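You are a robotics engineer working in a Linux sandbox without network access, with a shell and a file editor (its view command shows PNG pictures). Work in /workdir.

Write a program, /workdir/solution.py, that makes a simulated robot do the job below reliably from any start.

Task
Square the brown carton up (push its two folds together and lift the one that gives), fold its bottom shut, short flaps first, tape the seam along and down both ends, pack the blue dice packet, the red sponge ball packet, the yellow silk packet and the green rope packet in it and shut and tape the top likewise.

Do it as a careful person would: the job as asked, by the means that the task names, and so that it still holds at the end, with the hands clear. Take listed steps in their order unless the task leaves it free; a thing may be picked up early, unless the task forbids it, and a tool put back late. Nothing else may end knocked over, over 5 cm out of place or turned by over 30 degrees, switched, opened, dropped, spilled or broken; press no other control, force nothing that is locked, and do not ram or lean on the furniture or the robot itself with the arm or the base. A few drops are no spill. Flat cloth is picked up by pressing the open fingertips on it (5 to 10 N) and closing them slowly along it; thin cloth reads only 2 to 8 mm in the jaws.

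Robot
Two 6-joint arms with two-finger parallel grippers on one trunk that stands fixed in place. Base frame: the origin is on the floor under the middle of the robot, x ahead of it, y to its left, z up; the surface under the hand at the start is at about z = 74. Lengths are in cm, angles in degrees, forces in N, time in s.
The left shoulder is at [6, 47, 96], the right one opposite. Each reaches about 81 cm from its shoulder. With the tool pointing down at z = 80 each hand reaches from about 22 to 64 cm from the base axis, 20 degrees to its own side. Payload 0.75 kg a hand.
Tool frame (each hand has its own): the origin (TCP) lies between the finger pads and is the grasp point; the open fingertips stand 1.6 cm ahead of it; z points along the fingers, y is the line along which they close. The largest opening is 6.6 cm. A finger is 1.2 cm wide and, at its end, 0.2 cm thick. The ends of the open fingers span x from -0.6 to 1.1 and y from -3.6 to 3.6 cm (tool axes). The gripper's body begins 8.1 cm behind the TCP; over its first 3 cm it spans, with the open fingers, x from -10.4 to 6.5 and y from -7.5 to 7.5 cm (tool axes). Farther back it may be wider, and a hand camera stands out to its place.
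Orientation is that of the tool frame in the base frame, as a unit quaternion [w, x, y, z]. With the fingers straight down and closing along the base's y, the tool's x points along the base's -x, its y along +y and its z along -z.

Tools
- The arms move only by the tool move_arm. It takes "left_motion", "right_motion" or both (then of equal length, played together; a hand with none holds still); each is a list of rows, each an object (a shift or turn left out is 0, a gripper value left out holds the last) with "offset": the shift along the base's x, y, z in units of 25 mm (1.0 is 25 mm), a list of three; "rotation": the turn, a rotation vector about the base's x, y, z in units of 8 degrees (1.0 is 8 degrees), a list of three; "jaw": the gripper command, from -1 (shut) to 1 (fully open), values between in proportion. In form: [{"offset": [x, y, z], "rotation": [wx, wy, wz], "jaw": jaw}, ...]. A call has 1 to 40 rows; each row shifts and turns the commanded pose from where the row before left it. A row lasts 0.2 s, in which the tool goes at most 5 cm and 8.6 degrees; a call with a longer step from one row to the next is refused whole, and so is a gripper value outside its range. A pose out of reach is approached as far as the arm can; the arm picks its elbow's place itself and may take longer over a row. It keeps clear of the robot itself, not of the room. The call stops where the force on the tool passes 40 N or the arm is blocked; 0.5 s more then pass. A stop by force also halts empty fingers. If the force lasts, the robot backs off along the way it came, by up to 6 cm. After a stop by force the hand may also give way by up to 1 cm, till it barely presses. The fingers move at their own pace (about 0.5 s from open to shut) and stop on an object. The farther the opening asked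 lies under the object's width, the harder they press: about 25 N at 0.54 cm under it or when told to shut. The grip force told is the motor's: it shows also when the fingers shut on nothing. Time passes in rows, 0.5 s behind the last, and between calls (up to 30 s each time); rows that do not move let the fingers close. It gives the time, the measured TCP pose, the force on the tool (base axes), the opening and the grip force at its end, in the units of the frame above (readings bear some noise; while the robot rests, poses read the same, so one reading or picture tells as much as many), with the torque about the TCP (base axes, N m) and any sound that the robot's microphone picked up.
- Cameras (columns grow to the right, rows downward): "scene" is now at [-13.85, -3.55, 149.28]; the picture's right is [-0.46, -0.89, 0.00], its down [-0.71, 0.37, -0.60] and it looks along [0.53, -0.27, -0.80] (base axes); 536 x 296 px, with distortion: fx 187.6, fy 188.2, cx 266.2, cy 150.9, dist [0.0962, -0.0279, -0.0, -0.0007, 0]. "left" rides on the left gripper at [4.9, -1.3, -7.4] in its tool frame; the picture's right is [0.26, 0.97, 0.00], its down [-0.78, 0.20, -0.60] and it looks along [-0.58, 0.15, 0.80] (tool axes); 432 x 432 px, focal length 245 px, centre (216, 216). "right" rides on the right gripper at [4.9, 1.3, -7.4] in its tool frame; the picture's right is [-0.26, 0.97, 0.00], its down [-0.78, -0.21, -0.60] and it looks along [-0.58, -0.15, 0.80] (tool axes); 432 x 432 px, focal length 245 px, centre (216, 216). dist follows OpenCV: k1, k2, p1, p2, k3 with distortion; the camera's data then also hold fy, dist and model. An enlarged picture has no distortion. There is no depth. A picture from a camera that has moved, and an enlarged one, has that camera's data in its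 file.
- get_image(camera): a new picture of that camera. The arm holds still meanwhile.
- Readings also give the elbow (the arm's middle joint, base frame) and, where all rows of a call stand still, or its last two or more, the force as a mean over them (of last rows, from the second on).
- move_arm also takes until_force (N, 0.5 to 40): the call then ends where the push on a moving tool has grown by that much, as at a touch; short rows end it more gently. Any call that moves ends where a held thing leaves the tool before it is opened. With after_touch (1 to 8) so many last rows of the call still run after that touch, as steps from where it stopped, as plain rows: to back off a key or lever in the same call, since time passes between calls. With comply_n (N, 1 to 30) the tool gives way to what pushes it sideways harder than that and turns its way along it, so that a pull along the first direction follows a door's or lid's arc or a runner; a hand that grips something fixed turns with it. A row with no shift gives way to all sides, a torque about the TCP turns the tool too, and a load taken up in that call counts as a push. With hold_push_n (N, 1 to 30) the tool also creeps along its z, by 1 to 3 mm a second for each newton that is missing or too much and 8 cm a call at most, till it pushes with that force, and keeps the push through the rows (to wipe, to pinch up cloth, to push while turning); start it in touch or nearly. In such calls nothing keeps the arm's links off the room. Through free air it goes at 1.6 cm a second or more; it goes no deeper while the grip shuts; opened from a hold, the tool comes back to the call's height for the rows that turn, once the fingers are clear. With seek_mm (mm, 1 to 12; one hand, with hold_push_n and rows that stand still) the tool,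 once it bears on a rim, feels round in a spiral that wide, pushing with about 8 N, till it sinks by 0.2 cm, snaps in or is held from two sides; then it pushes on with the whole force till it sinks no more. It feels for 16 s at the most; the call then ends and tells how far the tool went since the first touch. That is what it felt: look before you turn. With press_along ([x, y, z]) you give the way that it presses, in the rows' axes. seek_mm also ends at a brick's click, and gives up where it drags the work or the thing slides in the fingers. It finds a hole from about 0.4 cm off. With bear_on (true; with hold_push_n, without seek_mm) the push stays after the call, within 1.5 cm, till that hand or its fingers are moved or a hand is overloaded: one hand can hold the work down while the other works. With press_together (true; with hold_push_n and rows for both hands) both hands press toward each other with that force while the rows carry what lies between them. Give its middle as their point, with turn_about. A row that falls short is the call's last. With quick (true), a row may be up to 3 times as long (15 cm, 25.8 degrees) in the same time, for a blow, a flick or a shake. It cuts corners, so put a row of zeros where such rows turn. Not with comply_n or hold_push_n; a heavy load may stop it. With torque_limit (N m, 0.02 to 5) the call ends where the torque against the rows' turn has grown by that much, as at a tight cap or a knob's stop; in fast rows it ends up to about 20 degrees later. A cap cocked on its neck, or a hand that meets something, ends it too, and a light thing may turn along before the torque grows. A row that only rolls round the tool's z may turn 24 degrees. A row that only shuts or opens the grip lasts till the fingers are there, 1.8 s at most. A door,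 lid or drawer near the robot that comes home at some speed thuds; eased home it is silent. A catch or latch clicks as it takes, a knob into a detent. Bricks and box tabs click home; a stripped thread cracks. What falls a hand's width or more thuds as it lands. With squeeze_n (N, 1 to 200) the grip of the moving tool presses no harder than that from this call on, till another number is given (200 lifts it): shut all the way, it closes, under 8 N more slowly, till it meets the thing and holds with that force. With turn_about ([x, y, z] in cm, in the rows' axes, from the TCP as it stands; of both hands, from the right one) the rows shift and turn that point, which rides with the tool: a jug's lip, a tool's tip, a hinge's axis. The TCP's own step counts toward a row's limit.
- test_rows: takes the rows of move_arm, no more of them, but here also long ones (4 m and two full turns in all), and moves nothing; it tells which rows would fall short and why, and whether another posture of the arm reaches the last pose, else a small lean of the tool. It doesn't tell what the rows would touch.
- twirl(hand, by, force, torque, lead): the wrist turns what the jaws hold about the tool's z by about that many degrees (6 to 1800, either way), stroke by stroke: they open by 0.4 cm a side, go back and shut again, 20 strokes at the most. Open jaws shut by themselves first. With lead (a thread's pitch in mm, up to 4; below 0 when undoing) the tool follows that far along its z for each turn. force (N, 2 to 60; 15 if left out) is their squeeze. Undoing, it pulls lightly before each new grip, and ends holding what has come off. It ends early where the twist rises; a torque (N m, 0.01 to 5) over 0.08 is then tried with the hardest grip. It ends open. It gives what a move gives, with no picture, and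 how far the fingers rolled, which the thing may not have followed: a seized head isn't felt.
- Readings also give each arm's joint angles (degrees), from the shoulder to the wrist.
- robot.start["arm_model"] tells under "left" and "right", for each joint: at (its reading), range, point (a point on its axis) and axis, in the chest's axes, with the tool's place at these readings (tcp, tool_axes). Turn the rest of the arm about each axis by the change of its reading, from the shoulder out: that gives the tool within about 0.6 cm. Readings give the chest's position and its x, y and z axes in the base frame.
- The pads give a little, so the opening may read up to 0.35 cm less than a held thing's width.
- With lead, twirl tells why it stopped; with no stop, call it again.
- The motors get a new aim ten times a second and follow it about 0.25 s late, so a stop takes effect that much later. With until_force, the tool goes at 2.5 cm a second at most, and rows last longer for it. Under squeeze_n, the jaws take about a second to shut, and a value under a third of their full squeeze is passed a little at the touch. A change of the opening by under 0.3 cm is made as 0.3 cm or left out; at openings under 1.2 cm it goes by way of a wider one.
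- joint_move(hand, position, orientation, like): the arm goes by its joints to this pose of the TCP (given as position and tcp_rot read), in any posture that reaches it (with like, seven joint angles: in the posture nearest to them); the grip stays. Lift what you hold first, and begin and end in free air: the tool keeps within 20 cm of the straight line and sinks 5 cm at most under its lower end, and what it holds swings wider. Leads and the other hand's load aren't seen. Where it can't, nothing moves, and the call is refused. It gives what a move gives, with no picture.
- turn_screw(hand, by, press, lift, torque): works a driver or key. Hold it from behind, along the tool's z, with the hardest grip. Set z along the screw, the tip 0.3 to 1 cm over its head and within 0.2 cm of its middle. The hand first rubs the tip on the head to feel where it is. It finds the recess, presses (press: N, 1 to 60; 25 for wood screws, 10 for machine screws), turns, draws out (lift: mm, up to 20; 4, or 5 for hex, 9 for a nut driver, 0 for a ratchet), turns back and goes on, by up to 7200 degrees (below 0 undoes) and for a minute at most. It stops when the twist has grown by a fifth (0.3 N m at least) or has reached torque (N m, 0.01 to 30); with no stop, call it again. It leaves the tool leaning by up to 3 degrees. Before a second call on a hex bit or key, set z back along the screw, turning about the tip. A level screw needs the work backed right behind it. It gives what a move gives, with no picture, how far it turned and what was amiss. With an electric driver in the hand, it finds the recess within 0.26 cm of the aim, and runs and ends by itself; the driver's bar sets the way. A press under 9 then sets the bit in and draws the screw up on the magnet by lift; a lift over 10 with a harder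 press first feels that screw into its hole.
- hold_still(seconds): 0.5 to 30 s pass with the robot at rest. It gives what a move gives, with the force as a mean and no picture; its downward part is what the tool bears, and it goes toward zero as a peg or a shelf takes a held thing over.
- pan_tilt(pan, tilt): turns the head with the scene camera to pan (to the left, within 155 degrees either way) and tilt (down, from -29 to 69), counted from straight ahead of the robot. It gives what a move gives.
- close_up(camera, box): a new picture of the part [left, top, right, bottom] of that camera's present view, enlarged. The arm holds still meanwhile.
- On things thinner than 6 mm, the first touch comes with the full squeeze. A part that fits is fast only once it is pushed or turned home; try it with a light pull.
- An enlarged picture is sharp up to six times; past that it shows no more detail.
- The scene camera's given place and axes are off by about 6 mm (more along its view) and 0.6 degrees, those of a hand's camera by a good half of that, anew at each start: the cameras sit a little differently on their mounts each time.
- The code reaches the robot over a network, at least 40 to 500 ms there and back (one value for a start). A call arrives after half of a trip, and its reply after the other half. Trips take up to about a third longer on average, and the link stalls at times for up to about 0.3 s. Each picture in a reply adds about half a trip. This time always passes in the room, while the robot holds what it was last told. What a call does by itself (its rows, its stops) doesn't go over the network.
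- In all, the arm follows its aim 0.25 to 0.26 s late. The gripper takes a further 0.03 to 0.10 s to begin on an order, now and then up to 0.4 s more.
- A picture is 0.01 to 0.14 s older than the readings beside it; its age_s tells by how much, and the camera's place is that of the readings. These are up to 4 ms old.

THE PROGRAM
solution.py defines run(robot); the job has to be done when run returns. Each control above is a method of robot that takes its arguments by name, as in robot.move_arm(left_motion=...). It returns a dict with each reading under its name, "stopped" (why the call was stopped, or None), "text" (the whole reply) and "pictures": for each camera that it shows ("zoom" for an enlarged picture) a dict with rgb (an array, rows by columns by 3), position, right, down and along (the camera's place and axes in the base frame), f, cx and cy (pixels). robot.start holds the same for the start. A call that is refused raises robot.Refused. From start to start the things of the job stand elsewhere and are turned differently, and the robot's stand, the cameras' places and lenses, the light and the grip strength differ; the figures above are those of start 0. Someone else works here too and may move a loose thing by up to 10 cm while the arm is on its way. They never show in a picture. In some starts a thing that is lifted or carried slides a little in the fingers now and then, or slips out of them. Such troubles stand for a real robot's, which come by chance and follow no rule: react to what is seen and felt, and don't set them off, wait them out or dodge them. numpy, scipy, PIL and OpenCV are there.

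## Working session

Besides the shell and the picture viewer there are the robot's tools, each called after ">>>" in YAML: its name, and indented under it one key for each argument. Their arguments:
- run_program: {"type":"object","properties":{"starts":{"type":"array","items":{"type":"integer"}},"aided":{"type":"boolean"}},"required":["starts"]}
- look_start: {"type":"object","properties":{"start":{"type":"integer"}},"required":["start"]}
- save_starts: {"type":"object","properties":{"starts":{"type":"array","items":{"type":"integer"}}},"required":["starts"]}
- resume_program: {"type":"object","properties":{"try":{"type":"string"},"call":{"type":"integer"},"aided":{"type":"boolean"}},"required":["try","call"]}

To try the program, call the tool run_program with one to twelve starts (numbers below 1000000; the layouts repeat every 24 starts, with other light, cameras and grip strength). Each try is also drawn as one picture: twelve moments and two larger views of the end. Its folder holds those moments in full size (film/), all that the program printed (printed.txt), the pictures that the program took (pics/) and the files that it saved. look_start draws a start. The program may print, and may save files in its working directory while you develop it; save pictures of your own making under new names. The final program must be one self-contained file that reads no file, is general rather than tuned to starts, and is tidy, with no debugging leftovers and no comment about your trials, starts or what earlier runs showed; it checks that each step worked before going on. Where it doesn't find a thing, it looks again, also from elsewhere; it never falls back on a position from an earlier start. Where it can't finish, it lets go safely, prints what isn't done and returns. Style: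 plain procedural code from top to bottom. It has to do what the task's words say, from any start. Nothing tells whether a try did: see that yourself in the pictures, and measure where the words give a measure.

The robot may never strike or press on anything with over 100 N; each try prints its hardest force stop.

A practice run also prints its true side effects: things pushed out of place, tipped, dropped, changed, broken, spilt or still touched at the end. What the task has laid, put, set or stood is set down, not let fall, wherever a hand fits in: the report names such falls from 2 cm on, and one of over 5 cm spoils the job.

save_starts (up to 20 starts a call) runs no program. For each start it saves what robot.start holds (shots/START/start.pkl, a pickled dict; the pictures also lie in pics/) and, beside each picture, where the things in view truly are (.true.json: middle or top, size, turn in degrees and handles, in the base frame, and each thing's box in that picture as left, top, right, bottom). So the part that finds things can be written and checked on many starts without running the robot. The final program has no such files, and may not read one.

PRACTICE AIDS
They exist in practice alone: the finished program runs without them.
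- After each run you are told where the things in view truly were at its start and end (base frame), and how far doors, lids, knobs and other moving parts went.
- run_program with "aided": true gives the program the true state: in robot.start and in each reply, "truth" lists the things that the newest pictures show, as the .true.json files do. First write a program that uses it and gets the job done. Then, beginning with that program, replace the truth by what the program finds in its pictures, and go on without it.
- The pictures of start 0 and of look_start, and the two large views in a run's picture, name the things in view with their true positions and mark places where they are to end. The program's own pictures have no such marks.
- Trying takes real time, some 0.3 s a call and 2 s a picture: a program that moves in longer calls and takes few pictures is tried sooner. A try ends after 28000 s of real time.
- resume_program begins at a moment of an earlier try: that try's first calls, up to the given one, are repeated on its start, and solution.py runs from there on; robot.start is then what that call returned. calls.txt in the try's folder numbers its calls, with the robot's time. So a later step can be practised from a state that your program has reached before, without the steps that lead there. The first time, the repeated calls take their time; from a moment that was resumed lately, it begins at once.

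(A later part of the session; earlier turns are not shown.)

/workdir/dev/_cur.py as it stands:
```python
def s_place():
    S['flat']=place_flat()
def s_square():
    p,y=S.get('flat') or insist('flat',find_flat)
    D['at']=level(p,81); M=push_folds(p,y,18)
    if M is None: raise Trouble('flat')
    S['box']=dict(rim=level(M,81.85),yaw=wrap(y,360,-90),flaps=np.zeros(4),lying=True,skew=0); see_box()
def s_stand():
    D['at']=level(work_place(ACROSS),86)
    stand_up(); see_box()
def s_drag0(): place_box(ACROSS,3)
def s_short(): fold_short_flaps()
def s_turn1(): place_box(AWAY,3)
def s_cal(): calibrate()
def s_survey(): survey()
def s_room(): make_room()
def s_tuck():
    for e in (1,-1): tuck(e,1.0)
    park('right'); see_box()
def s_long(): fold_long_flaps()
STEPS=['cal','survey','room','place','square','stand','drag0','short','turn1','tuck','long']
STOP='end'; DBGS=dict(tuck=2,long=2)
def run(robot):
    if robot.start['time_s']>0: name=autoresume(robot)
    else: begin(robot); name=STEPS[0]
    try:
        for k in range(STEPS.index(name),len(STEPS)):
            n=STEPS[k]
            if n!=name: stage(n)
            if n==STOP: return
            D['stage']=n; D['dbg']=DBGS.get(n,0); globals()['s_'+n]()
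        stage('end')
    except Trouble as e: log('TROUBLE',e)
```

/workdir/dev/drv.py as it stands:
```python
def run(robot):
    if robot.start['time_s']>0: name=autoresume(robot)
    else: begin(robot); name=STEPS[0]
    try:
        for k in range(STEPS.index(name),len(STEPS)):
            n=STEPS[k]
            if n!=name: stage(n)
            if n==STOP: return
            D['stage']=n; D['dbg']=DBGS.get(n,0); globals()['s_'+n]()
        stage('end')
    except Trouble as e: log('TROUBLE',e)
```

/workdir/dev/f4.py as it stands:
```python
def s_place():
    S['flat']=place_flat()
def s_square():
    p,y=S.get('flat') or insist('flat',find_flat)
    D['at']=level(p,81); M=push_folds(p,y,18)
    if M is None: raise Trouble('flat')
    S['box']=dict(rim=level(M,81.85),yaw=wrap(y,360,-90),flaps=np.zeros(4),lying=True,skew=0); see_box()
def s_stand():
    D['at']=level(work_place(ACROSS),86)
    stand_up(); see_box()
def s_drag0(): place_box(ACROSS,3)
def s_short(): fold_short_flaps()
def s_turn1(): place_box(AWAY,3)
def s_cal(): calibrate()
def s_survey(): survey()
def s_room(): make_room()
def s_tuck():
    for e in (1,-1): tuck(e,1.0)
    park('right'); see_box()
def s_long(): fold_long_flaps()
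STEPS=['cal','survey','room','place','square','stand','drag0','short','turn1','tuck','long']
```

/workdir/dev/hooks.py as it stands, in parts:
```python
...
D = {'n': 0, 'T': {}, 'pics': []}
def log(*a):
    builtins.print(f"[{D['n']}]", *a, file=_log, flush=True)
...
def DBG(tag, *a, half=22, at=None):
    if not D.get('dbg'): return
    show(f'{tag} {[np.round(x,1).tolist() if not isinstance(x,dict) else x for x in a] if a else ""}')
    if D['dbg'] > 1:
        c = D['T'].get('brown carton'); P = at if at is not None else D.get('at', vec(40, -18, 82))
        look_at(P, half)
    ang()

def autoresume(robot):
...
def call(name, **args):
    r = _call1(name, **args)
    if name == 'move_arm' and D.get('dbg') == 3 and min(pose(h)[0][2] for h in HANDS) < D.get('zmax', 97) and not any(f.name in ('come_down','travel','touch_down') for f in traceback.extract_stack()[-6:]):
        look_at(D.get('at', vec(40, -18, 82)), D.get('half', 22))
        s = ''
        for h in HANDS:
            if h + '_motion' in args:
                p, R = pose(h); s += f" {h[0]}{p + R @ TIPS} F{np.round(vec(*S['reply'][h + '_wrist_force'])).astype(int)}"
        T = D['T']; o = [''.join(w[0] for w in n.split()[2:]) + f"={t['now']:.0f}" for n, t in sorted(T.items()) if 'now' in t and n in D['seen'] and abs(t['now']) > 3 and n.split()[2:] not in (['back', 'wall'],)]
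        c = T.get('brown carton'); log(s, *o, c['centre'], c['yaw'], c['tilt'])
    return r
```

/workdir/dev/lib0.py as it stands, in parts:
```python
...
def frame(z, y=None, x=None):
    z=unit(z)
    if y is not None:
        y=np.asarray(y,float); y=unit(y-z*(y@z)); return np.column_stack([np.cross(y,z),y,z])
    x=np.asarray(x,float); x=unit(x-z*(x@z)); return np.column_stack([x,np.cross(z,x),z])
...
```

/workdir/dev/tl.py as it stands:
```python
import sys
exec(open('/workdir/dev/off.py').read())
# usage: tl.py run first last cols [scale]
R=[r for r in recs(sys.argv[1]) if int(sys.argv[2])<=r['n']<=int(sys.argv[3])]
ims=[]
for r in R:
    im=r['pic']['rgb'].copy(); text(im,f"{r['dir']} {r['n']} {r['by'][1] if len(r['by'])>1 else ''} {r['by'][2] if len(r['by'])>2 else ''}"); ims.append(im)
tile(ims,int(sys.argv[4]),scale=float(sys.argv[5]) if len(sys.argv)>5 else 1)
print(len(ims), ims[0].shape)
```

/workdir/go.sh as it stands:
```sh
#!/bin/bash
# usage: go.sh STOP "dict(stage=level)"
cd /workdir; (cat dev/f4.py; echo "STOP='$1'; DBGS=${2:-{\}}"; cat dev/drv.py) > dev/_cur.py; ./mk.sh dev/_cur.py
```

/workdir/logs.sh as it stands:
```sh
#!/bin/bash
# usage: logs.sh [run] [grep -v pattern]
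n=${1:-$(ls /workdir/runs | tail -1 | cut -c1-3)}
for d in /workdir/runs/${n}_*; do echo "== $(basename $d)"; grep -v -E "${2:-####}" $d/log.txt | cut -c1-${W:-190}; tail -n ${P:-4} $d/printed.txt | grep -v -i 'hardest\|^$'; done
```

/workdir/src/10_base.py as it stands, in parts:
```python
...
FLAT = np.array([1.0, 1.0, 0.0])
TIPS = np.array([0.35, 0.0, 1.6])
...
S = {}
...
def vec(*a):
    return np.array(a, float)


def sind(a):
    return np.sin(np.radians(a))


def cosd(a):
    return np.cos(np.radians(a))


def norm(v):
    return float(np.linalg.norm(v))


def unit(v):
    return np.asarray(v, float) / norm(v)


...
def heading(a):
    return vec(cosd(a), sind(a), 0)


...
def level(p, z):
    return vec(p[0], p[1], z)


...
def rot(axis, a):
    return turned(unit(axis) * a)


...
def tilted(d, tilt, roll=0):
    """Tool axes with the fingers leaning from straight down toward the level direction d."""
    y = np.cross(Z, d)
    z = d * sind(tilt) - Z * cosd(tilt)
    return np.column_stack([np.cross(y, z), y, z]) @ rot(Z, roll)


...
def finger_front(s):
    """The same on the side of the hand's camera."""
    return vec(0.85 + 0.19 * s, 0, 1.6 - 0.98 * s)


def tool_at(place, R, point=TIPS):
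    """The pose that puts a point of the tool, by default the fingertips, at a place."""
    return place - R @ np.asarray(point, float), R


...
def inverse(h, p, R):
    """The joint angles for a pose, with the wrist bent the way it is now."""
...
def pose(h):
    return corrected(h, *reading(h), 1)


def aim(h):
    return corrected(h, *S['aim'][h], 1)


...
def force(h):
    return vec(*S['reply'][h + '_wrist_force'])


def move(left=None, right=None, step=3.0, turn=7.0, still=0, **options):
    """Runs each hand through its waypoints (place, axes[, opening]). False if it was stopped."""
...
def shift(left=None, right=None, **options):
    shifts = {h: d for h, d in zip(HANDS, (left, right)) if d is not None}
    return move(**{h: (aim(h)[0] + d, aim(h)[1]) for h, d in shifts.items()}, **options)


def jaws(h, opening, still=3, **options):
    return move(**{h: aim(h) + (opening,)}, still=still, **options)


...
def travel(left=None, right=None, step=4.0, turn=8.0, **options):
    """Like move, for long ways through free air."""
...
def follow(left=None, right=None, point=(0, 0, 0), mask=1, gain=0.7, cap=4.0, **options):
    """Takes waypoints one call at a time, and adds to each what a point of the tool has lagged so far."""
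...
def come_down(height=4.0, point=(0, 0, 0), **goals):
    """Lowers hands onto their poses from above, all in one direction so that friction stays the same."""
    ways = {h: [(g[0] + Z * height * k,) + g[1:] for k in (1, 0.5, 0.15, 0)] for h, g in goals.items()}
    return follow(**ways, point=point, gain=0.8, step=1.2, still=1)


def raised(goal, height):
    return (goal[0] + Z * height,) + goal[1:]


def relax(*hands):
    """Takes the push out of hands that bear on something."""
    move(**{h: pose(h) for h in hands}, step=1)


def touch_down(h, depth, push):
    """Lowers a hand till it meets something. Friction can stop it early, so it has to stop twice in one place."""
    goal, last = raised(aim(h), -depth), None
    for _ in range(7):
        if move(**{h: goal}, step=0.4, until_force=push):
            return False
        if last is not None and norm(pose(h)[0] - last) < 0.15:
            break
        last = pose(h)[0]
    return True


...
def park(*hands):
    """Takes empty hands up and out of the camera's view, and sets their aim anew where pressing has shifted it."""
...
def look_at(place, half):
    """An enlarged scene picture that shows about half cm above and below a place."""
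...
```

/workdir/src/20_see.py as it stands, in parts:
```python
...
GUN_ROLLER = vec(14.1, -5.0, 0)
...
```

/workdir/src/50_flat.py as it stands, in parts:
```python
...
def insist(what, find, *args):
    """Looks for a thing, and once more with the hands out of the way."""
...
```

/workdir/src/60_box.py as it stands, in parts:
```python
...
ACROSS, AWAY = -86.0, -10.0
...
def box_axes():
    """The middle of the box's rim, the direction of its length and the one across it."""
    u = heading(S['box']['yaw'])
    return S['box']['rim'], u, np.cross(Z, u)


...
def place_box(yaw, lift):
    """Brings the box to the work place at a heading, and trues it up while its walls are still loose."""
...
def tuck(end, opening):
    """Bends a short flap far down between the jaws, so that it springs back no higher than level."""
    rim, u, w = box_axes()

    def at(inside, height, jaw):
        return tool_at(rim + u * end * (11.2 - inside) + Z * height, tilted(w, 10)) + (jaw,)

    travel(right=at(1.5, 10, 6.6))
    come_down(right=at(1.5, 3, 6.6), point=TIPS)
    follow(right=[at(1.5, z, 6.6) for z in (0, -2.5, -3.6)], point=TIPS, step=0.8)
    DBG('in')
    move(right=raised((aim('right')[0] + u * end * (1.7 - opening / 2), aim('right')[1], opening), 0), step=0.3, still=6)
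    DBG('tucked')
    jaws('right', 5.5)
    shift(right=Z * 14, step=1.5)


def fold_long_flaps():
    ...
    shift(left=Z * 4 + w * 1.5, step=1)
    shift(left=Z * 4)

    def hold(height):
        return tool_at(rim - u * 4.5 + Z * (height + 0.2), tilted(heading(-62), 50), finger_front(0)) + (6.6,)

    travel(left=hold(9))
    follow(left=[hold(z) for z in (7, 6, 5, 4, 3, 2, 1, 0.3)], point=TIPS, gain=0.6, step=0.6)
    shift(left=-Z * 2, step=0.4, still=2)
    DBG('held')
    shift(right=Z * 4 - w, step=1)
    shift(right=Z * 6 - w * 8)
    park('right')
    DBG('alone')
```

```bash
cd /workdir && W=220 ./logs.sh "" 'NONE'; python3 dev/tl.py '078*' 0 999 4 0.75
```

```text
== 078_start4
[257] 070_start4 tuck 0.06
[265] in  t=474.4 | l p[ 27.2  49.7 104.8] e[ 0.2 -0.3  0.8] a1.4 F[ 1.2 -0.1 -0.1] g6.6 | r p[ 48.8 -15.6  89.9] e[0.2 0.3 0.7] a1.0 F[1.  2.6 7. ] g6.6
[266]      A bbf=0 btf=1 bw=93 fbf=-3 ftf=3 lbf=51 ltf=0 lw=87 rbf=126 rtf=-0 rw=87 [37.9, -21.9, 86.6] -11.0 90
[267] tucked  t=477.5 | l p[ 27.2  49.7 104.8] e[ 0.2 -0.3  0.8] a1.4 F[ 0.9 -0.1  0.7] g6.6 | r p[ 49.6 -15.8  89.3] e[-0.2  0.3  0.1] a0.3 F[-13.3  -8.1   2.1] g1.02
[268]      A bbf=0 btf=1 bw=91 fbf=-2 ftf=1 lbf=51 ltf=0 lw=89 rbf=171 rtf=-0 rw=89 [37.2, -22.3, 87.0] -10.0 90
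[278] in  t=494.8 | l p[ 27.2  49.7 104.8] e[ 0.2 -0.3  0.8] a1.4 F[ 0.6  1.  -0.4] g6.6 | r p[ 29.9 -12.2  89.6] e[0.6 0.  0.6] a1.3 F[3.  2.4 6.9] g6.6
[279]      A bbf=0 btf=1 bw=92 fbf=-1 ftf=1 lbf=137 ltf=0 lw=88 rbf=97 rtf=-0 rw=88 [38.9, -22.9, 86.6] -10.0 90
[280] tucked  t=497.9 | l p[ 27.1  49.7 104.8] e[ 0.1 -0.3  0.8] a1.4 F[1.5 0.2 0.1] g6.6 | r p[ 28.6 -12.1  89. ] e[ 0.4 -0.1 -0. ] a0.9 F[6.2 7.1 2.4] g1.02
[281]      A bbf=0 btf=1 bw=92 fbf=-1 ftf=1 lbf=171 ltf=0 lw=88 rbf=97 rtf=-0 rw=88 [37.5, -22.6, 87.2] -9.0 90
[285] box [ 36.3 -14.8  91.6] -8 [97.  98.9  0.5 -1.4] skew 3 tilt 90 z 86.6
[285] #### ck long t=507.5
[290] long  t=517.7 | l p[38.5 -3.9 98.1] e[ 0.5 -0.   0.6] a1.1 F[ 0.8 -0.8  5.3] g0.0 | r p[ 35.6 -25.9  98.1] e[0.2 0.1 0.5] a0.8 F[ 0.1 -1.3  5.2] g0.0
[291]      A bbf=0 btf=1 bw=92 fbf=-1 ftf=1 lbf=99 ltf=0 lw=88 rbf=97 rtf=-0 rw=88 [35.2, -22.4, 86.6] -8.0 90
[295] (1.6, 5)  t=523.1 | l p[39.2 -7.2 98.2] e[2.7 1.5 0.1] a1.9 F[-6.3 18.7  1. ] g0.0 | r p[ 36.7 -22.4  98. ] e[ 0.6 -1.1 -0.2] a1.8 F[ -8.5 -10.1   1.3] g0.0
[296]      A bbf=15 btf=1 bw=93 fbf=18 ftf=1 lbf=99 ltf=0 lw=87 rbf=97 rtf=-0 rw=87 [35.2, -22.7, 86.6] -10.0 90
[299] (3.7, 3.8)  t=527.4 | l p[39.5 -9.1 97.1] e[4.3 2.3 0.3] a2.9 F[-4.6 19.   4.3] g0.0 | r p[ 36.9 -20.1  96.9] e[ 1.  -1.3 -0.1] a2.3 F[ -6.4 -13.2   3.9] g0.0
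[300]      A bbf=39 btf=1 bw=93 fbf=45 ftf=1 lbf=99 ltf=0 lw=87 rbf=97 rtf=-0 rw=87 [34.7, -22.5, 86.6] -11.0 90
[305] (4.5, -0.3)  t=534.9 | l p[ 36.7 -11.6  93.8] e[ 0.6 -0.8  2.9] a2.7 F[ 0.7 -2.6 14.1] g0.0 | r p[ 36.6 -18.2  93.8] e[0.7 0.8 2.2] a3.1 F[ 1.8  1.4 20.5] g0.0
[306]      A bbf=91 btf=1 bw=89 fbf=91 ftf=3 lbf=99 ltf=0 lw=91 rbf=99 rtf=-0 rw=91 [34.5, -22.8, 86.6] -11.0 90
[318] held  t=553.1 | l p[ 31.5 -14.2  93.8] e[ 0.6 -0.9  3.1] a3.7 F[ 0.5 -3.8 14.7] g6.59 | r p[ 36.6 -18.3  93.8] e[0.7 0.7 2.2] a3.2 F[ 1.   0.9 18.5] g0.0
[319]      A bbf=91 btf=1 bw=89 fbf=91 ftf=3 lbf=101 ltf=0 lw=91 rbf=105 rtf=-0 rw=91 [34.4, -22.8, 86.6] -11.0 90
[322] alone  t=560.6 | l p[ 31.5 -14.2  93.8] e[ 0.6 -0.9  3.1] a3.8 F[-0.5 -0.9 14.9] g6.59 | r p[ 27.3 -49.8 103.7] e[ 0.3  0.2 -0.3] a1.4 F[ 0.2  1.2 -5.9] g6.58
[323]      A bbf=91 btf=1 bw=90 fbf=91 ftf=2 lbf=102 ltf=0 lw=90 rbf=102 rtf=-0 rw=90 [34.4, -22.8, 86.6] -11.0 90
[323] #### ck end t=560.6
11 (294, 536, 3)
```

View /workdir/view/a.png

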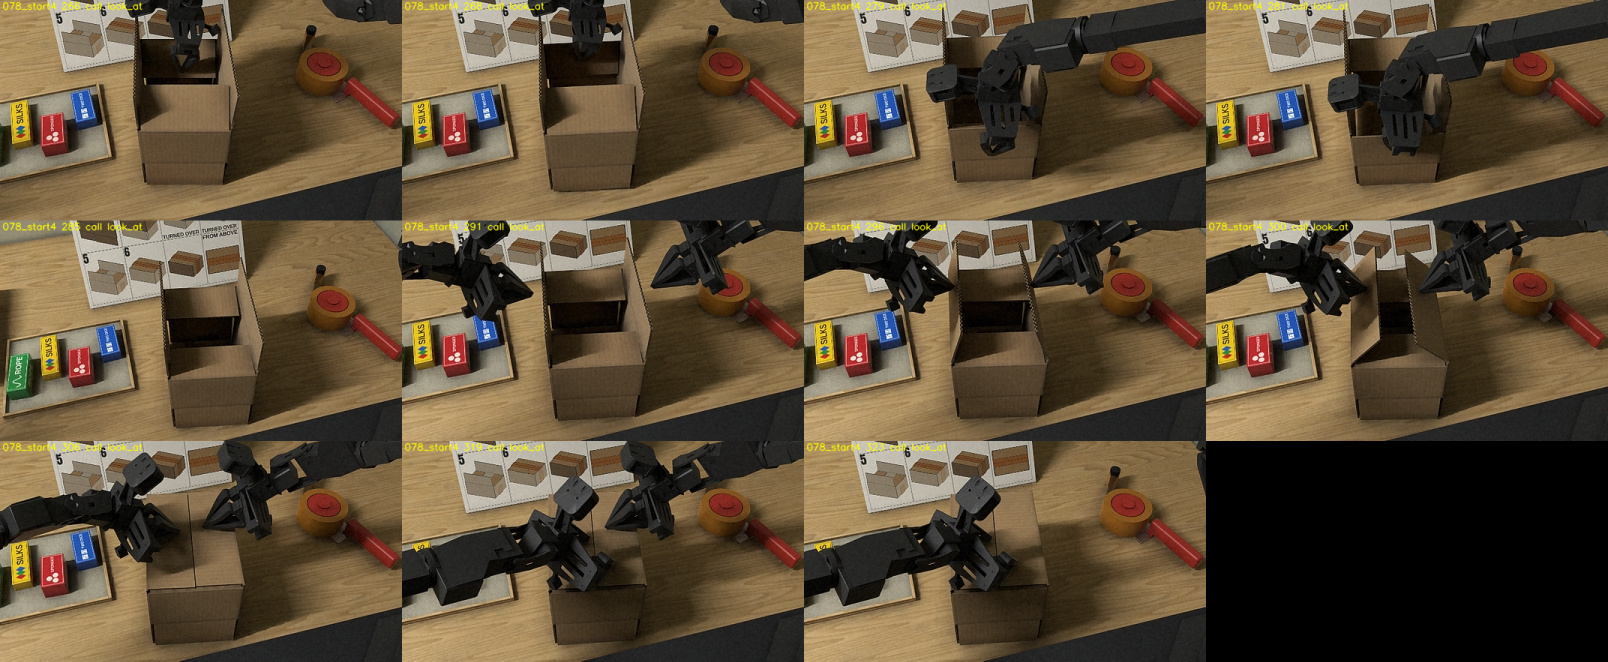

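```bash
cd /workdir && cat > src/70_tape.py <<'EOF'


# ---------------------------------------------------------------- taping

def gun_in_hand(swivel, slide=0.0, depth=0.0, twist=0.0):
    """The roller's middle and the gun's axes in the right tool's frame."""
    G = rot(vec(0, 1, 0), -swivel) @ rot(Z, twist) @ np.diag([1.0, -1.0, -1.0])
    return G @ (GUN_ROLLER - vec(slide - 5.6, -1.8, depth - 0.7)), G


def roller_at(place, lean):
    """The right hand's pose with the roller at a place and the handle leaning toward the near end of the box."""
    _, u, w = box_axes()
    roller, G = S['grip']
    return tool_at(place, rot(-w, lean) @ np.column_stack([-Z, u, -w]) @ G.T, roller)


def gun_turning():
    """Poses through which the right wrist turns the hanging gun round, beside the box."""
    p = vec(38, S['box']['rim'][1] - 31, 103)
    R = tilted(heading(S['gun rest'][1]), 0, 180)
    roll = inverse('right', p, R)[5] % 360
    return [(p, R @ rot(Z, -a)) for a in np.linspace(0, roll + 90, 8)]


def gun_grip(place, yaw):
    return place + rot(Z, yaw) @ vec(-5.6, -1.8, -0.7), tilted(heading(yaw), 5, 180)


def take_gun():
    """Takes the tape gun by its handle. Lifted, it swivels in the jaws till the handle bears on the hand."""
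    S['gun rest'] = insist('the tape gun', find_gun)
    grip = gun_grip(*S['gun rest'])
    travel(right=raised(grip, 14) + (5.3,))
    come_down(5, right=grip)
    jaws('right', 0, 6)
    DBG('gripped', at=grip[0])
    shift(right=Z * 8, step=1, still=3)
    shift(right=Z * 14, step=2, still=3)
    S['grip'] = gun_in_hand(45)
    DBG('lifted', at=grip[0] + Z * 12)
    turning = gun_turning()
    move(right=turning[0], step=2, turn=5)
    move(right=turning[1:], turn=8)


def put_gun_back():
    """Sets the gun's head down first and draws the handle down after it."""
    p, R = gun_grip(*S['gun rest'])
    turning = gun_turning()
    travel(right=turning[-1], step=2, turn=5)
    move(right=turning[::-1], turn=8)
    way = [(p + heading(S['gun rest'][1]) * 20 * (1 - cosd(a)) + Z * (20 * sind(a) + 0.5), R) for a in (55, 45, 36, 27, 18, 9)]
    move(right=way[0], step=2, turn=5)
    move(right=way[1:] + [(p, R)], step=1, still=2)
    DBG('laid', at=p)
    jaws('right', 5.6)
    relax('right')
    shift(right=Z * 14, step=2)
    park('right')


def roll_along(way, lag):
    """Leads the roller through (place, lean, push, mask), making up for its lag along the mask. Gives that lag."""
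    roller = S['grip'][0]
    for place, lean, push, mask in way:
        p, R = roller_at(place + push, lean)
        move(right=(p + lag, R), step=0.5, turn=2.5)
        lag = np.clip(lag + 0.6 * mask * (p - pose('right')[0]), -3, 3)
        DBG_ROLL(place, lean, lag)
    return lag


def lay_tape():
    """Rolls one strip up the far end, along the seam and down the near end, and snaps it off."""
    rim, u, w = box_axes()
    far, near = rim + u * 11, rim - u * 11.3
    travel(right=roller_at(far + u * 4 - w * 18 + Z * 4, 8), step=2, turn=5)
    measure_gun()
    move(right=roller_at(far + u * 4.5 + Z * 2, 8), step=2, still=2)
    measure_gun()
    come_down(right=roller_at(far + u * 3.5 - Z * 5, 8), point=S['grip'][0])
    lag = aim('right')[0] - roller_at(far + u * 3.5 - Z * 5, 8)[0]
    lag = roll_along([(far + u * 1.4 - Z * 5, 8, u * k, 1) for k in (1, 0, -1, -2)], lag)
    DBG('wall')
    lag = roll_along([(far + u * 1.4 + Z * z, 8, -u * 2, 1) for z in (-3.5, -2, -0.5)], lag)
    lag = roll_along([(far + u * x + Z * z, lean, -u * push, 1) for x, z, lean, push in
                      ((1.4, 0.6, 9, 1.7), (1, 1.3, 11, 1.5), (0.4, 1.8, 13, 1), (-0.2, 1.9, 15, 0.5))], lag)
    DBG('rim')
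    lag = roll_along([(far + Z * 1.6 - u * x, 15, -Z * min(1.2, 0.4 + x), FLAT) for x in (0.3, 0.6, 1.5, 2.5, 3.5, 4.5, 5.5)], lag)
    DBG('top')

    def aside(height):
        return tool_at(rim + w * 5.5 + Z * (height + 0.2), tilted(heading(-75), 50), finger_front(0)) + (0,)

    relax('left')
    shift(left=Z * 4, step=0.7)
    follow(left=[aside(z) for z in (4, 3, 2, 1, 0.3)], point=TIPS, gain=0.6, step=0.8)
    shift(left=-Z * 1.5, step=0.4, still=2)
    DBG('aside')
    for _ in range(4):
        shift(right=-u * 4, step=0.7, hold_push_n=4, press_along=[0, 0, -1])
        DBG_ROLL(near, 15, lag)
    DBG('near')
    lag = level(aim('right')[0] - pose('right')[0], 0.6)
    lag = roll_along([(near - u * x + Z * z, lean, u * push - Z * down, 1 if down < 1 else FLAT) for x, z, lean, push, down in
                      ((0, 1.5, 22, 0, 1.2), (0.7, 1.2, 30, 0, 1.2), (1.4, 0.7, 38, 0, 1), (1.8, 0, 46, 0, 0.5),
                       (1.4, -0.4, 52, 0.8, 0), (1.4, -0.6, 56, 1.6, 0), (1.4, -1.3, 58, 1.8, 0))], lag)
    DBG('over')
    roll_along([(near - u * 1.4 - Z * z, 58, u * 1.8, 1) for z in (2, 3, 4, 5, 6)], lag)
    DBG('down')
    shift(right=-u * 3, step=0.7)
    shift(right=Z * 6 - w * 8, step=0.7)
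    DBG('snap')
    shift(right=Z * 8 - w * 8, step=1)
    relax('left')
    shift(left=Z * 6, step=1)
    park('left')
    DBG('taped')
EOF
cat >> dev/hooks.py <<'EOF'

def true_gun():
    g = D['T']['red tape gun']; G = vec(*g['centre']); d = G - vec(*g['handles'][0]); y = -pose('right')[1][:, 1]
    n = unit(np.cross(d, y)); gx = rot(n, -np.degrees(np.arctan2(1.8, 9.3))) @ unit(d); gy = np.cross(n, gx)
    return G + 14.1 * gx - 5 * gy, np.column_stack([gx, gy, n])
def _gun_truth():
    p, R = pose('right'); look_at(p + R @ S['grip'][0] * 0.5, 19); c, G = true_gun()
    S['grip'] = R.T @ (c - p), R.T @ G; log('gun in hand', S['grip'][0], 'gx', S['grip'][1][:, 0].round(2).tolist(), 'model', gun_in_hand(45)[0], gun_in_hand(45)[1][:, 0].round(2).tolist())
if 'measure_gun' not in globals(): measure_gun = _gun_truth
def DBG_ROLL(place, lean, lag):
    if not D.get('dbg'): return
    rim, u, w = box_axes(); B = np.column_stack([u, w, Z]); p, R = pose('right')
    s = ''
    if D['dbg'] > 2:
        look_at(level(rim, rim[2] + 2), 20); c = D['T']['brown carton']; s = f"true {(true_gun()[0] - rim) @ B} box {c['centre']} {c['yaw']} {c['tilt']}"
    log(f"  roll {(place - rim) @ B} {lean} est {(p + R @ S['grip'][0] - rim) @ B} lag {lag @ B} F {np.round(force('right') @ B).astype(int)}", s)
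EOF
python3 - <<'EOF'
import re
s=open('/workdir/dev/f4.py').read()
s=s.replace("STEPS=['cal','survey','room','place','square','stand','drag0','short','turn1','tuck','long']","""def s_gun(): S['busy']={'left'}; take_gun()
def s_tape(): D['at']=S['box']['rim']; lay_tape(); S['busy']=set()
def s_back(): put_gun_back(); see_box()
STEPS=['cal','survey','room','place','square','stand','drag0','short','turn1','tuck','long','gun','tape','back']""")
open('/workdir/dev/f4.py','w').write(s)
s=open('/workdir/dev/drv.py').read()
s=s.replace("name=autoresume(robot)","name=autoresume(robot); name=RENAME.get(name,name)")
open('/workdir/dev/drv.py','w').write(s)
s=open('/workdir/go.sh').read()
s=s.replace('''DBGS=${2:-{\\}}"''','''DBGS=${2:-{\\}}; RENAME={'end':'${3:-end}'}"''')
open('/workdir/go.sh','w').write(s)
EOF
cat go.sh mk.sh; ./go.sh end "dict(gun=2,tape=2,back=2)" gun
```

```text
#!/bin/bash
# usage: go.sh STOP "dict(stage=level)"
cd /workdir; (cat dev/f4.py; echo "STOP='$1'; DBGS=${2:-{\}}; RENAME={'end':'${3:-end}'}"; cat dev/drv.py) > dev/_cur.py; ./mk.sh dev/_cur.py
#!/bin/bash
cd /workdir; cat src/*.py dev/hooks.py "$@" > solution.py; python3 -m py_compile solution.py && echo built
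built
```

>>> resume_program:
  try: "078_start4"
  call: 323
  aided: true

```text
start 4: the program ran to its end; ended at 729 s after 92 calls; force stops 1, the hardest at 47 N; side effects: none; picture: runs/079_start4/film.png
truly, at the start (base frame, cm): blue dice packet middle [50.9, 4.5, 76.0], turned 3.0 degrees; brown carton inside top [34.7, -18.7, 81.8], turned -8.0 degrees; red sponge ball packet middle [45.3, 11.0, 76.5], turned -2.0 degrees; yellow silk packet middle [50.3, 17.6, 75.8], turned 2.0 degrees; green rope packet middle [46.2, 23.8, 76.3], turned -3.0 degrees; brown carton left bottom flap middle [30.7, -22.3, 74.8], turned to 0.0 degrees (shut 90.0, open 0.0); brown carton front bottom flap middle [34.1, -23.1, 74.2], turned to 0.0 degrees (shut 90.0, open 0.0); brown carton left wall middle [31.8, -13.9, 74.8], turned to 2.0 degrees (shut 90.0, open 0.0); brown carton back bottom flap middle [49.0, -25.1, 75.1], turned to 0.0 degrees (shut 90.0, open 0.0); brown carton back wall middle [50.2, -16.3, 75.1], turned to 178.0 degrees (shut 90.0, open 0.0); brown carton left top flap middle [33.0, -5.4, 74.8], turned to 0.0 degrees (shut 90.0, open 0.0); brown carton front top flap middle [36.5, -5.5, 74.2], turned to 0.0 degrees (shut 90.0, open 0.0); brown carton back top flap middle [51.3, -7.5, 75.1], turned to 0.0 degrees (shut 90.0, open 0.0); red tape gun middle [44.4, -43.8, 76.9], turned 17.0 degrees; stock tray middle [48.3, 14.0, 74.6], turned 0.0 degrees; carton leaflet middle [74.7, -12.8, 87.3], turned -89.0 degrees
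truly, at the end (base frame, cm): brown carton middle [35.4, -22.5, 86.6], turned -8.0 degrees; blue dice packet middle [50.9, 4.5, 76.0], turned 3.0 degrees; brown carton inside top [36.4, -14.9, 91.1], turned -8.0 degrees; red sponge ball packet middle [45.3, 11.0, 76.5], turned -2.0 degrees; yellow silk packet middle [50.3, 17.6, 75.8], turned 2.0 degrees; green rope packet middle [46.2, 23.8, 76.3], turned -3.0 degrees; red tape gun middle [45.5, -51.6, 76.9], turned 16.0 degrees; brown carton front bottom flap middle [35.9, -18.7, 91.7], turned to 90.8 degrees (shut 90.0, open 0.0); brown carton left bottom flap middle [29.0, -13.8, 90.7], turned to 100.1 degrees (shut 90.0, open 0.0); brown carton front top flap middle [35.4, -22.5, 77.8], turned to -0.1 degrees (shut 90.0, open 0.0); brown carton right bottom flap middle [43.7, -15.9, 90.8], turned to 98.5 degrees (shut 90.0, open 0.0); brown carton left wall middle [25.3, -13.3, 86.6], turned to 90.2 degrees (shut 90.0, open 0.0); red t-shirt middle [59.4, 42.7, 79.0], its own corners (two of the hem, then the upper outer ends) [[55.1, 32.8, 74.6], [56.9, 36.0, 74.5], [63.4, 33.0, 77.4], [61.9, 33.0, 74.8]], the middle of its top edge [61.6, 48.5, 82.3], 12% lying open; brown carton back bottom flap middle [36.9, -11.1, 91.7], turned to 90.9 degrees (shut 90.0, open 0.0); washing basket middle [60.0, 43.0, 78.2], turned -180.0 degrees; brown carton right wall middle [47.5, -16.4, 86.6], turned to 90.2 degrees (shut 90.0, open 0.0)
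truly, parts that move: brown carton left bottom flap turns from 90 (shut) to 0 (open) degrees: 0 at the start, 0 to 171.3 on the way, 100.1 at the end; brown carton front bottom flap turns from 90 (shut) to 0 (open) degrees: 0 at the start, -3.9 to 91.2 on the way, 90.8 at the end; brown carton left wall turns from 90 (shut) to 0 (open) degrees: 2 at the start, 2 to 91 on the way, 90.2 at the end; brown carton back bottom flap turns from 90 (shut) to 0 (open) degrees: 0 at the start, 0 to 91 on the way, 90.9 at the end; brown carton back wall turns from 90 (shut) to 0 (open) degrees: 178 at the start, 89 to 178 on the way, 89.8 at the end; brown carton left top flap turns from 90 (shut) to 0 (open) degrees: 0 at the start, 0 to 0 on the way, 0 at the end; brown carton front top flap turns from 90 (shut) to 0 (open) degrees: 0 at the start, -0.1 to 4.5 on the way, -0.1 at the end; brown carton back top flap turns from 90 (shut) to 0 (open) degrees: 0 at the start, 0 to 2.9 on the way, 0.8 at the end
```

```bash
cd /workdir && W=170 ./logs.sh "" '     A '; python3 dev/tl.py '079*' 0 999 4 0.75
```

```text
== 079_start4
[323] 078_start4 end 0.14
[325] gun [ 45.7 -51.   76.9] 17 err [1.2 0.4] -1
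[331] gripped  t=576.5 | l p[ 31.5 -14.2  93.8] e[ 0.6 -0.9  3.1] a3.8 F[-0.6 -0.7 15.4] g6.59 | r p[ 40.8 -54.3  76.1] e[0.2 0.3 0.3] a1.4 F[ 1.5 -0.2  4.9] g2.08
[334] lifted  t=582.7 | l p[ 31.5 -14.2  93.8] e[ 0.6 -0.9  3.1] a3.8 F[-0.7 -0.9 14. ] g6.59 | r p[ 40.3 -54.3  96.5] e[-0.2  0.2 -1.2] a3.6 F[  1.1  -0.5 -10.7] g2.04
[337] #### ck tape t=592.8
[339] gun in hand [17.9  3.2  9.2] gx [0.84, 0.0, 0.55] model [14.4  3.2 13.4] [0.71, 0.0, 0.71]
[341] gun in hand [18.   3.   8.9] gx [0.84, 0.0, 0.54] model [14.4  3.2 13.4] [0.71, 0.0, 0.71]
[346]   roll [12.4  0.  -5. ] 8 est [13.3 -0.1 -5.9] lag [-0.4  0.2  1.9] F [18  9 -4] 
[347]   roll [12.4  0.  -5. ] 8 est [12.2 -0.3 -5.1] lag [-0.7  0.1  2. ] F [18  9 -4] 
[348]   roll [12.4  0.  -5. ] 8 est [12.1 -1.1 -5. ] lag [-1.1  0.3  2.1] F [18  8 -3] 
[349]   >> heard: rip
[349]   roll [12.4  0.  -5. ] 8 est [11.7 -1.1 -4.8] lag [-1.6  0.5  2. ] F [20  9 -4] 
[349] wall  t=611.0 | l p[ 31.5 -14.2  93.8] e[ 0.6 -0.9  3.1] a3.8 F[ 0.   0.4 14. ] g6.59 | r p[ 47.8 -14.6 106.8] e[ 1.8 -0.9 -2. ] a2.6 F[20.6  5.9 -3.8] g2.04
[351]   roll [12.4  0.  -3.5] 8 est [11.6 -1.2 -3.9] lag [-1.9  0.8  2.4] F [  8   1 -13] 
[352]   >> heard: rip
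[352]   roll [12.4  0.  -2. ] 8 est [11.6 -1.  -2.1] lag [-2.   0.8  2.5] F [  8   2 -12] 
[353]   >> heard: rip
[353]   roll [12.4  0.  -0.5] 8 est [11.6 -0.9 -0.4] lag [-2.1  0.8  2.6] F [  9   3 -11] 
[354]   >> heard: rip
[354]   roll [12.4  0.   0.6] 9 est [10.3 -0.   1.3] lag [-1.7  0.4  2.2] F [ 4  0 -8] 
[355]   roll [12.   0.   1.3] 11 est [8.6 0.4 1.6] lag [-1.1 -0.2  2. ] F [15  9  0] 
[356]   roll [11.4 -0.   1.8] 13 est [ 9.1 -0.1  1.9] lag [-0.8 -0.5  2. ] F [14 10  0] 
[357]   roll [10.8  0.   1.9] 15 est [ 9.5 -0.5  2. ] lag [-0.8 -0.5  1.9] F [14  9  0] 
[357] rim  t=621.0 | l p[ 31.5 -14.2  93.8] e[ 0.6 -0.9  3.1] a3.8 F[-0.5  0.5 14.6] g6.59 | r p[ 44.5 -13.7 113.7] e[ 0.8  0.4 -1.9] a2.7 F[15.4  7.3 -0.1] g2.03
[359]   roll [10.7 -0.   1.6] 15 est [ 9.8 -0.5  1.5] lag [-0.6 -0.5  1.9] F [10  8  2] 
[360]   roll [10.4  0.   1.6] 15 est [10.  -0.3  1.5] lag [-0.6 -0.5  1.9] F [11  7  5] 
[361]   roll [ 9.5 -0.   1.6] 15 est [ 9.6 -0.5  1.5] lag [-0.7 -0.3  1.9] F [12  6  2] 
[362]   roll [ 8.5 -0.   1.6] 15 est [ 8.5 -0.4  1.5] lag [-0.8 -0.3  1.9] F [12  7  3] 
[363]   >> heard: rip
[363]   roll [ 7.5 -0.   1.6] 15 est [ 7.4 -0.3  1.5] lag [-0.8 -0.2  1.9] F [12  8  2] 
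[364]   roll [6.5 0.  1.6] 15 est [ 6.3 -0.3  1.5] lag [-0.8 -0.2  1.9] F [12  7  2] 
[365]   roll [5.5 0.  1.6] 15 est [ 5.2 -0.2  1.5] lag [-0.7 -0.2  1.9] F [12  8  2] 
[365] top  t=630.1 | l p[ 31.5 -14.2  93.8] e[ 0.6 -0.9  3.1] a3.8 F[-0.3  0.5 14. ] g6.59 | r p[ 39.7 -13.  113.1] e[ 0.7  0.2 -0.9] a1.1 F[12.6  5.9  2.2] g2.03
[368]   >> heard: rip
[374] aside  t=643.2 | l p[36.7 -8.8 94. ] e[ 0.3 -0.2  0.7] a1.2 F[ 1.  -0.5  4.9] g0.0 | r p[ 39.6 -13.  113.1] e[ 0.6  0.2 -0.8] a1.1 F[ 6.9  3.7 -0.2] g2.02
[376]   >> heard: rip
[376]   roll [-11.3   0.    0. ] 15 est [ 2.2 -0.1  1.4] lag [-0.7 -0.2  1.9] F [8 5 7] 
[377]   >> heard: rip
[377]   roll [-11.3   0.    0. ] 15 est [-1.7 -0.   1.4] lag [-0.7 -0.2  1.9] F [7 5 8] 
[378]   >> heard: rip
[378]   roll [-11.3   0.    0. ] 15 est [-5.5 -0.   1.3] lag [-0.7 -0.2  1.9] F [6 4 8] 
[379]   >> heard: rip
[379]   roll [-11.3   0.    0. ] 15 est [-9.6 -0.   1.3] lag [-0.7 -0.2  1.9] F [5 5 9] 
[379] near  t=651.5 | l p[36.8 -8.7 94. ] e[ 0.4 -0.2  0.7] a0.9 F[-2.9  2.5  4.2] g0.0 | r p[ 23.9 -10.9 112.8] e[ 0.7 -0.  -1.1] a2.9 F[5.9 4.6 8.8] g2.02
[381]   roll [-11.3   0.    1.5] 22 est [-10.    0.7   1.1] lag [-0.5 -0.2  0.6] F [ 2  2 14] 
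[382]   >> heard: rip
[382]   roll [-12.    0.    1.2] 30 est [-10.2   0.5   1. ] lag [-0.4 -0.2  0.6] F [ 2  2 10] 
[383]   roll [-12.7   0.    0.7] 38 est [-10.7   0.3   0.8] lag [-0.4 -0.3  0.6] F [2 2 9] 
[384]   roll [-13.1  -0.    0. ] 46 est [-11.2   0.    0.7] lag [-0.5 -0.2  0.8] F [3 3 8] 
[385]   roll [-12.7   0.   -0.4] 52 est [-10.9   0.1   0.7] lag [-0.3 -0.2  0.9] F [1 2 8] 
[386]   roll [-12.7   0.   -0.6] 56 est [-10.1   0.1   0.6] lag [-0.2 -0.2  1. ] F [-1  2  8] 
[387]   >> heard: rip
[387]   roll [-12.7   0.   -1.3] 58 est [-9.6  0.2  0.6] lag [-0.1 -0.2  1. ] F [ 0  2 10] 
[387] over  t=665.0 | l p[36.8 -8.7 94. ] e[ 0.4 -0.2  0.7] a1.0 F[-1.2  1.8  4. ] g0.0 | r p[ 10.4  -8.9 103.5] e[ 0.   0.2 -1. ] a6.9 F[0.  2.  9.8] g2.08
[389]   roll [-12.7   0.   -2. ] 58 est [-9.5  0.3  0.2] lag [ 0.1 -0.2  0.9] F [-2  1 10] 
[390]   roll [-12.7   0.   -3. ] 58 est [-9.4  0.5 -0.5] lag [ 0.2 -0.2  0.8] F [-2  1 10] 
[391]   roll [-12.7   0.   -4. ] 58 est [-9.2  0.5 -1.5] lag [ 0.3 -0.2  0.8] F [-2  2 10] 
[392]   >> heard: rip
[392]   roll [-12.7   0.   -5. ] 58 est [-9.   0.6 -2.3] lag [ 0.4 -0.3  0.8] F [-3  3 11] 
[393]   roll [-12.7   0.   -6. ] 58 est [-8.7  0.4 -3.1] lag [ 0.3 -0.3  0.8] F [ 0  3 10] 
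[393] down  t=672.1 | l p[36.8 -8.7 94. ] e[ 0.4 -0.2  0.7] a1.0 F[-0.9  0.9  4.2] g0.0 | r p[10.7 -9.  98.8] e[-0.2  0.4 -0.7] a10.6 F[-0.1  2.6 10.5] g2.6
[396]   >> heard: snap
[396] snap  t=678.0 | l p[36.8 -8.7 94. ] e[ 0.4 -0.2  0.7] a1.0 F[0.4 0.5 3.8] g0.0 | r p[  7.3 -16.9 103.4] e[ 0.4 -0.1 -2.1] a1.1 F[-3.7  8.4 -5.6] g1.93
[402] taped  t=690.3 | l p[ 27.4  49.6 105.1] e[ 0.4 -0.4  1.1] a1.3 F[3.9 1.  1.5] g6.6 | r p[  5.9 -25.  111.4] e[ 0.2 -0.2 -2.1] a1.0 F[ 0.3  0.9 -7.1] g1.93
[403] #### ck back t=690.3
[407]   STOP row 26 (right hand):  at 47 N  call move
[407] laid  t=714.7 | l p[ 27.3  49.6 105. ] e[ 0.3 -0.4  1. ] a1.2 F[1.  0.1 0.6] g6.6 | r p[ 41.2 -54.4  76. ] e[0. 0. 0.] a0.0 F[0.3 0.6 5.2] g1.88
[415] box [ 36.4 -14.9  91.6] -8 [ 98.5 100.1  90.9  90.8] skew -1 tilt 90 z 89.2
[415] #### ck end t=728.9
17 (294, 536, 3)
```

View /workdir/view/a.png

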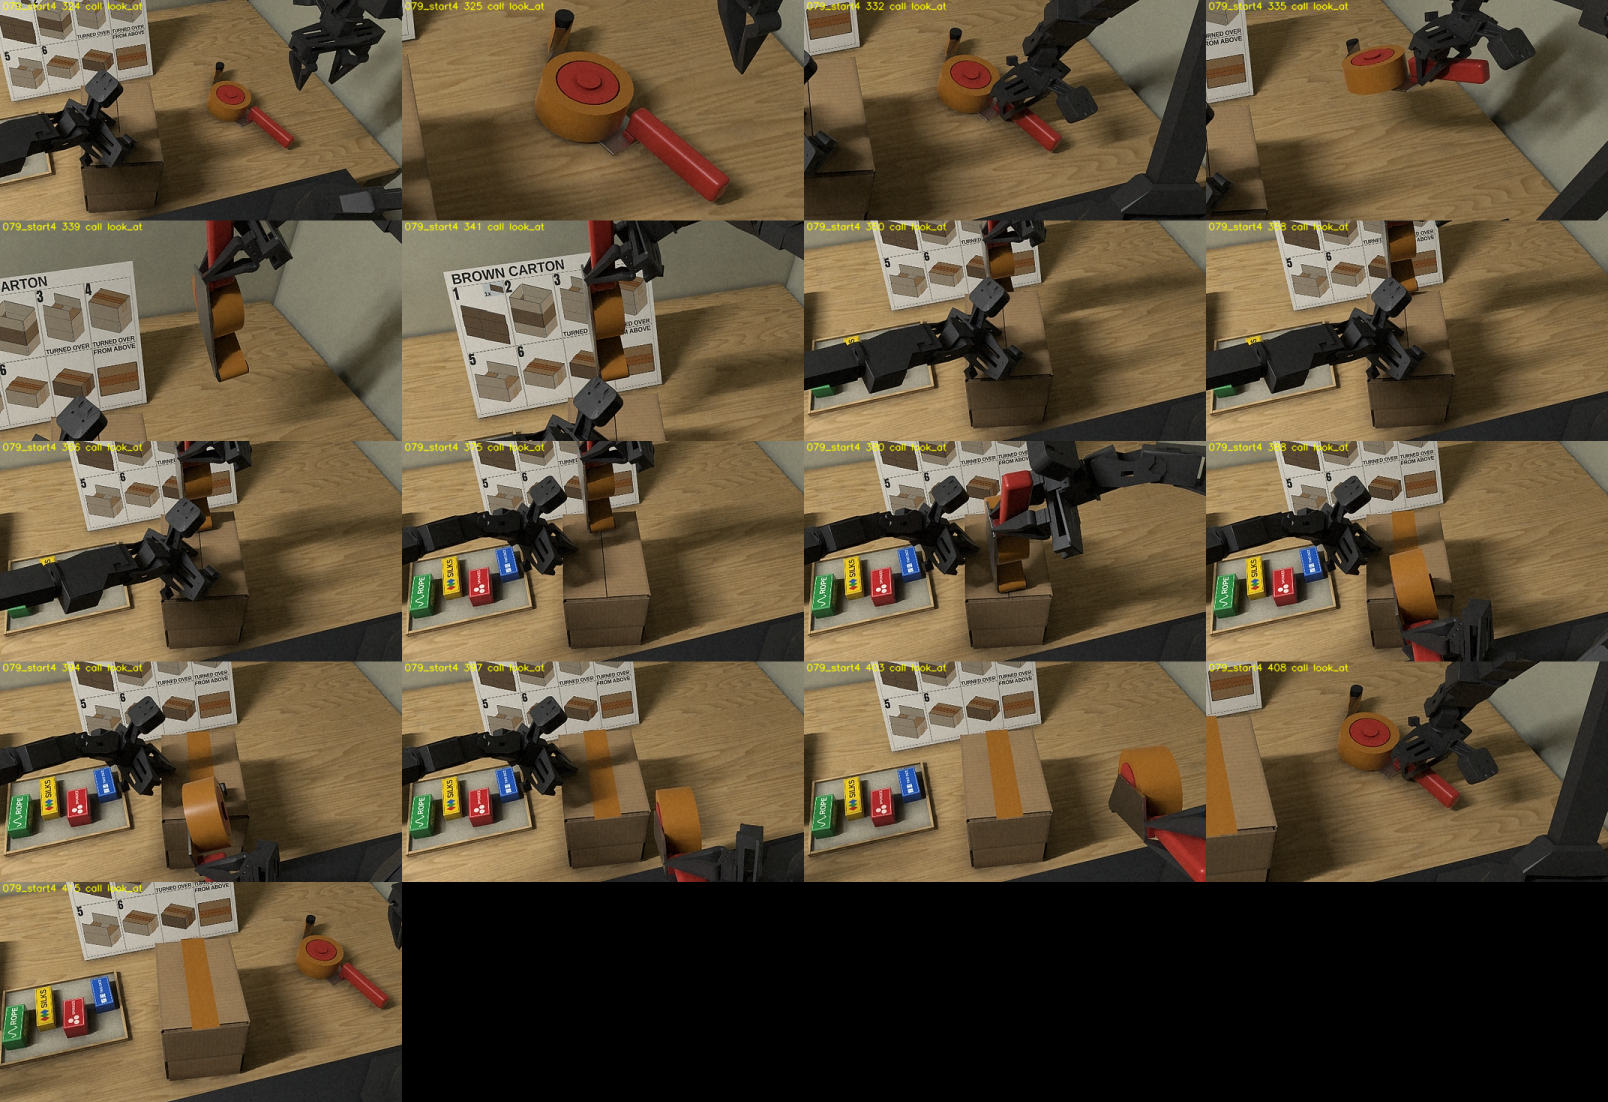

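```bash
cd /workdir && python3 - <<'EOF'
s=open('src/70_tape.py').read()
a=s.index('def roll_along'); 
s=s[:a]+'''def roller():
    p, R = pose('right')
    return p + R @ S['grip'][0]


def roll_along(way, lag):
    """Leads the roller through (place, lean, push) and gives the lag that it had to make up for.

    The push aims beyond a wall. In that direction the soft wrist is left to give way, which presses the roller on.
    """
    for place, lean, push in way:
        p, R = roller_at(place + push, lean)
        move(right=(p + lag, R), step=0.5, turn=2.5)
        miss = place + push - roller()
        if norm(push):
            miss += unit(push) * (unit(push) @ (p - pose('right')[0] - miss))
        lag = np.clip(lag + 0.6 * miss, -4, 4)
        DBG_ROLL(place, lean, lag)
    return lag


def roll_on_top(goal):
    """Presses the roller along the seam to a place."""
    _, u, w = box_axes()
    for _ in range(9):
        ahead = (roller() - goal) @ u
        if ahead < 0.6:
            break
        shift(right=-u * min(ahead, 3.5) + w * 0.6 * ((goal - roller()) @ w), step=0.7,
              hold_push_n=4, press_along=[0, 0, -1])
        DBG_ROLL(goal, 15, 0 * u)


def hold_beside_seam():
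    rim, u, w = box_axes()

    def at(height):
        return tool_at(rim + w * 5.5 + Z * (height + 0.2), tilted(heading(-75), 50), finger_front(0)) + (0,)

    relax('left')
    shift(left=Z * 4, step=0.7)
    follow(left=[at(z) for z in (4, 3, 2, 1, 0.3)], point=TIPS, gain=0.6, step=0.8)
    bear_down('left', 3)


def lay_tape():
    """Rolls one strip up the far end, along the seam and down the near end, and snaps it off."""
    see_box()
    rim, u, w = box_axes()

    def at(along, height):
        return rim + u * along + Z * height

    travel(right=roller_at(at(15, 4) - w * 18, 8), step=2, turn=5)
    measure_gun()
    move(right=roller_at(at(15.5, 2), 8), step=2, still=2)
    measure_gun()
    start = roller_at(at(14.8, -5.3), 8)
    come_down(right=start, point=S['grip'][0])
    lag = roll_along([(at(12.6, -5.3), 8, u * k) for k in (1, -0.1, -1, -2)], aim('right')[0] - start[0])
    DBG('wall')
    lag = roll_along([(at(12.6, z), 8, -u * 2) for z in (-4, -2.6, -1.2)], lag)
    rim = rim + u * np.clip((roller() - rim) @ u - 12.4, -1.5, 1.5)
    roll_along([(at(12.6, 0), 10, -u * 1.3), (at(12.4, 1), 12, -u * 0.4), (at(11.6, 1.7), 14, 0 * u),
                (at(10.6, 1.7), 15, 0 * u)], lag)
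    DBG('rim')
    roll_on_top(at(5.2, 0))
    hold_beside_seam()
    DBG('aside')
    roll_on_top(at(-10.4, 0))
    DBG('near')
    lag = aim('right')[0] - roller_at(roller(), 15)[0]
    lag = roll_along([(at(x, z), lean, 0 * u) for x, z, lean in
                      ((-11.8, 1.5, 18), (-12.8, 1.4, 24), (-13.3, 1, 32), (-13.5, 0.3, 41), (-13.5, -0.5, 50))], lag)
    lag = roll_along([(at(-12.6, z), lean, u * push) for z, lean, push in ((-1.2, 55, 0.1), (-1.7, 57, 1), (-2.3, 58, 1.8))], lag)
    DBG('over')
    roll_along([(at(-12.6, -z), 58, u * 1.8) for z in (3.2, 4.1, 5, 6)], lag)
    DBG('down')
    shift(right=-u * 3, step=0.7)
    shift(right=Z * 6 - w * 8, step=0.7)
    DBG('snap')
    shift(right=Z * 8 - w * 8, step=1)
    relax('left')
    shift(left=Z * 6, step=1)
    park('left')
    DBG('taped')
'''
s=s.replace("""    move(right=way[1:] + [(p, R)], step=1, still=2)
""","""    move(right=way[1:] + [(p + Z * 1.5, R)], step=1, still=2)
    move(right=(p, R), step=0.3, until_force=12)
""")
open('src/70_tape.py','w').write(s)
s=open('src/10_base.py').read()
s=s.replace('''def touch_down(''','''def bear_down(h, depth):
    """Aims a hand that rests on something below where it is, so that it presses on."""
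    shift(**{h: Z * (pose(h)[0][2] - depth - aim(h)[0][2])}, step=0.4, still=2)


def touch_down(''')
open('src/10_base.py','w').write(s)
s=open('src/60_box.py').read()
s=s.replace("""    shift(left=-Z * 2, step=0.4, still=2)
    DBG('held')""","""    bear_down('left', 3)
    DBG('held')""")
s=s.replace("""    jaws('right', 5.5)
    shift(right=Z * 14, step=1.5)
""","""    move(right=(aim('right')[0] - u * end * (3 - opening / 2), aim('right')[1], 6), step=0.8, still=1)
    DBG('open')
    shift(right=Z * 14, step=1.5)
""")
open('src/60_box.py','w').write(s)
s=open('dev/f4.py').read()
s=s.replace("park('right'); see_box()\ndef s_long","park('right'); see_box(); place_box(AWAY,3)\ndef s_long")
open('dev/f4.py','w').write(s)
EOF
./go.sh end "dict(tuck=2,tape=3,back=1)"; sed -i "s/D.get('dbg') == 3 and min/D.get('dbg') == 3 and D['stage'] != 'tape' and min/" dev/hooks.py; ./go.sh end "dict(tuck=2,tape=3,back=1)"
```

```text
built
built
```

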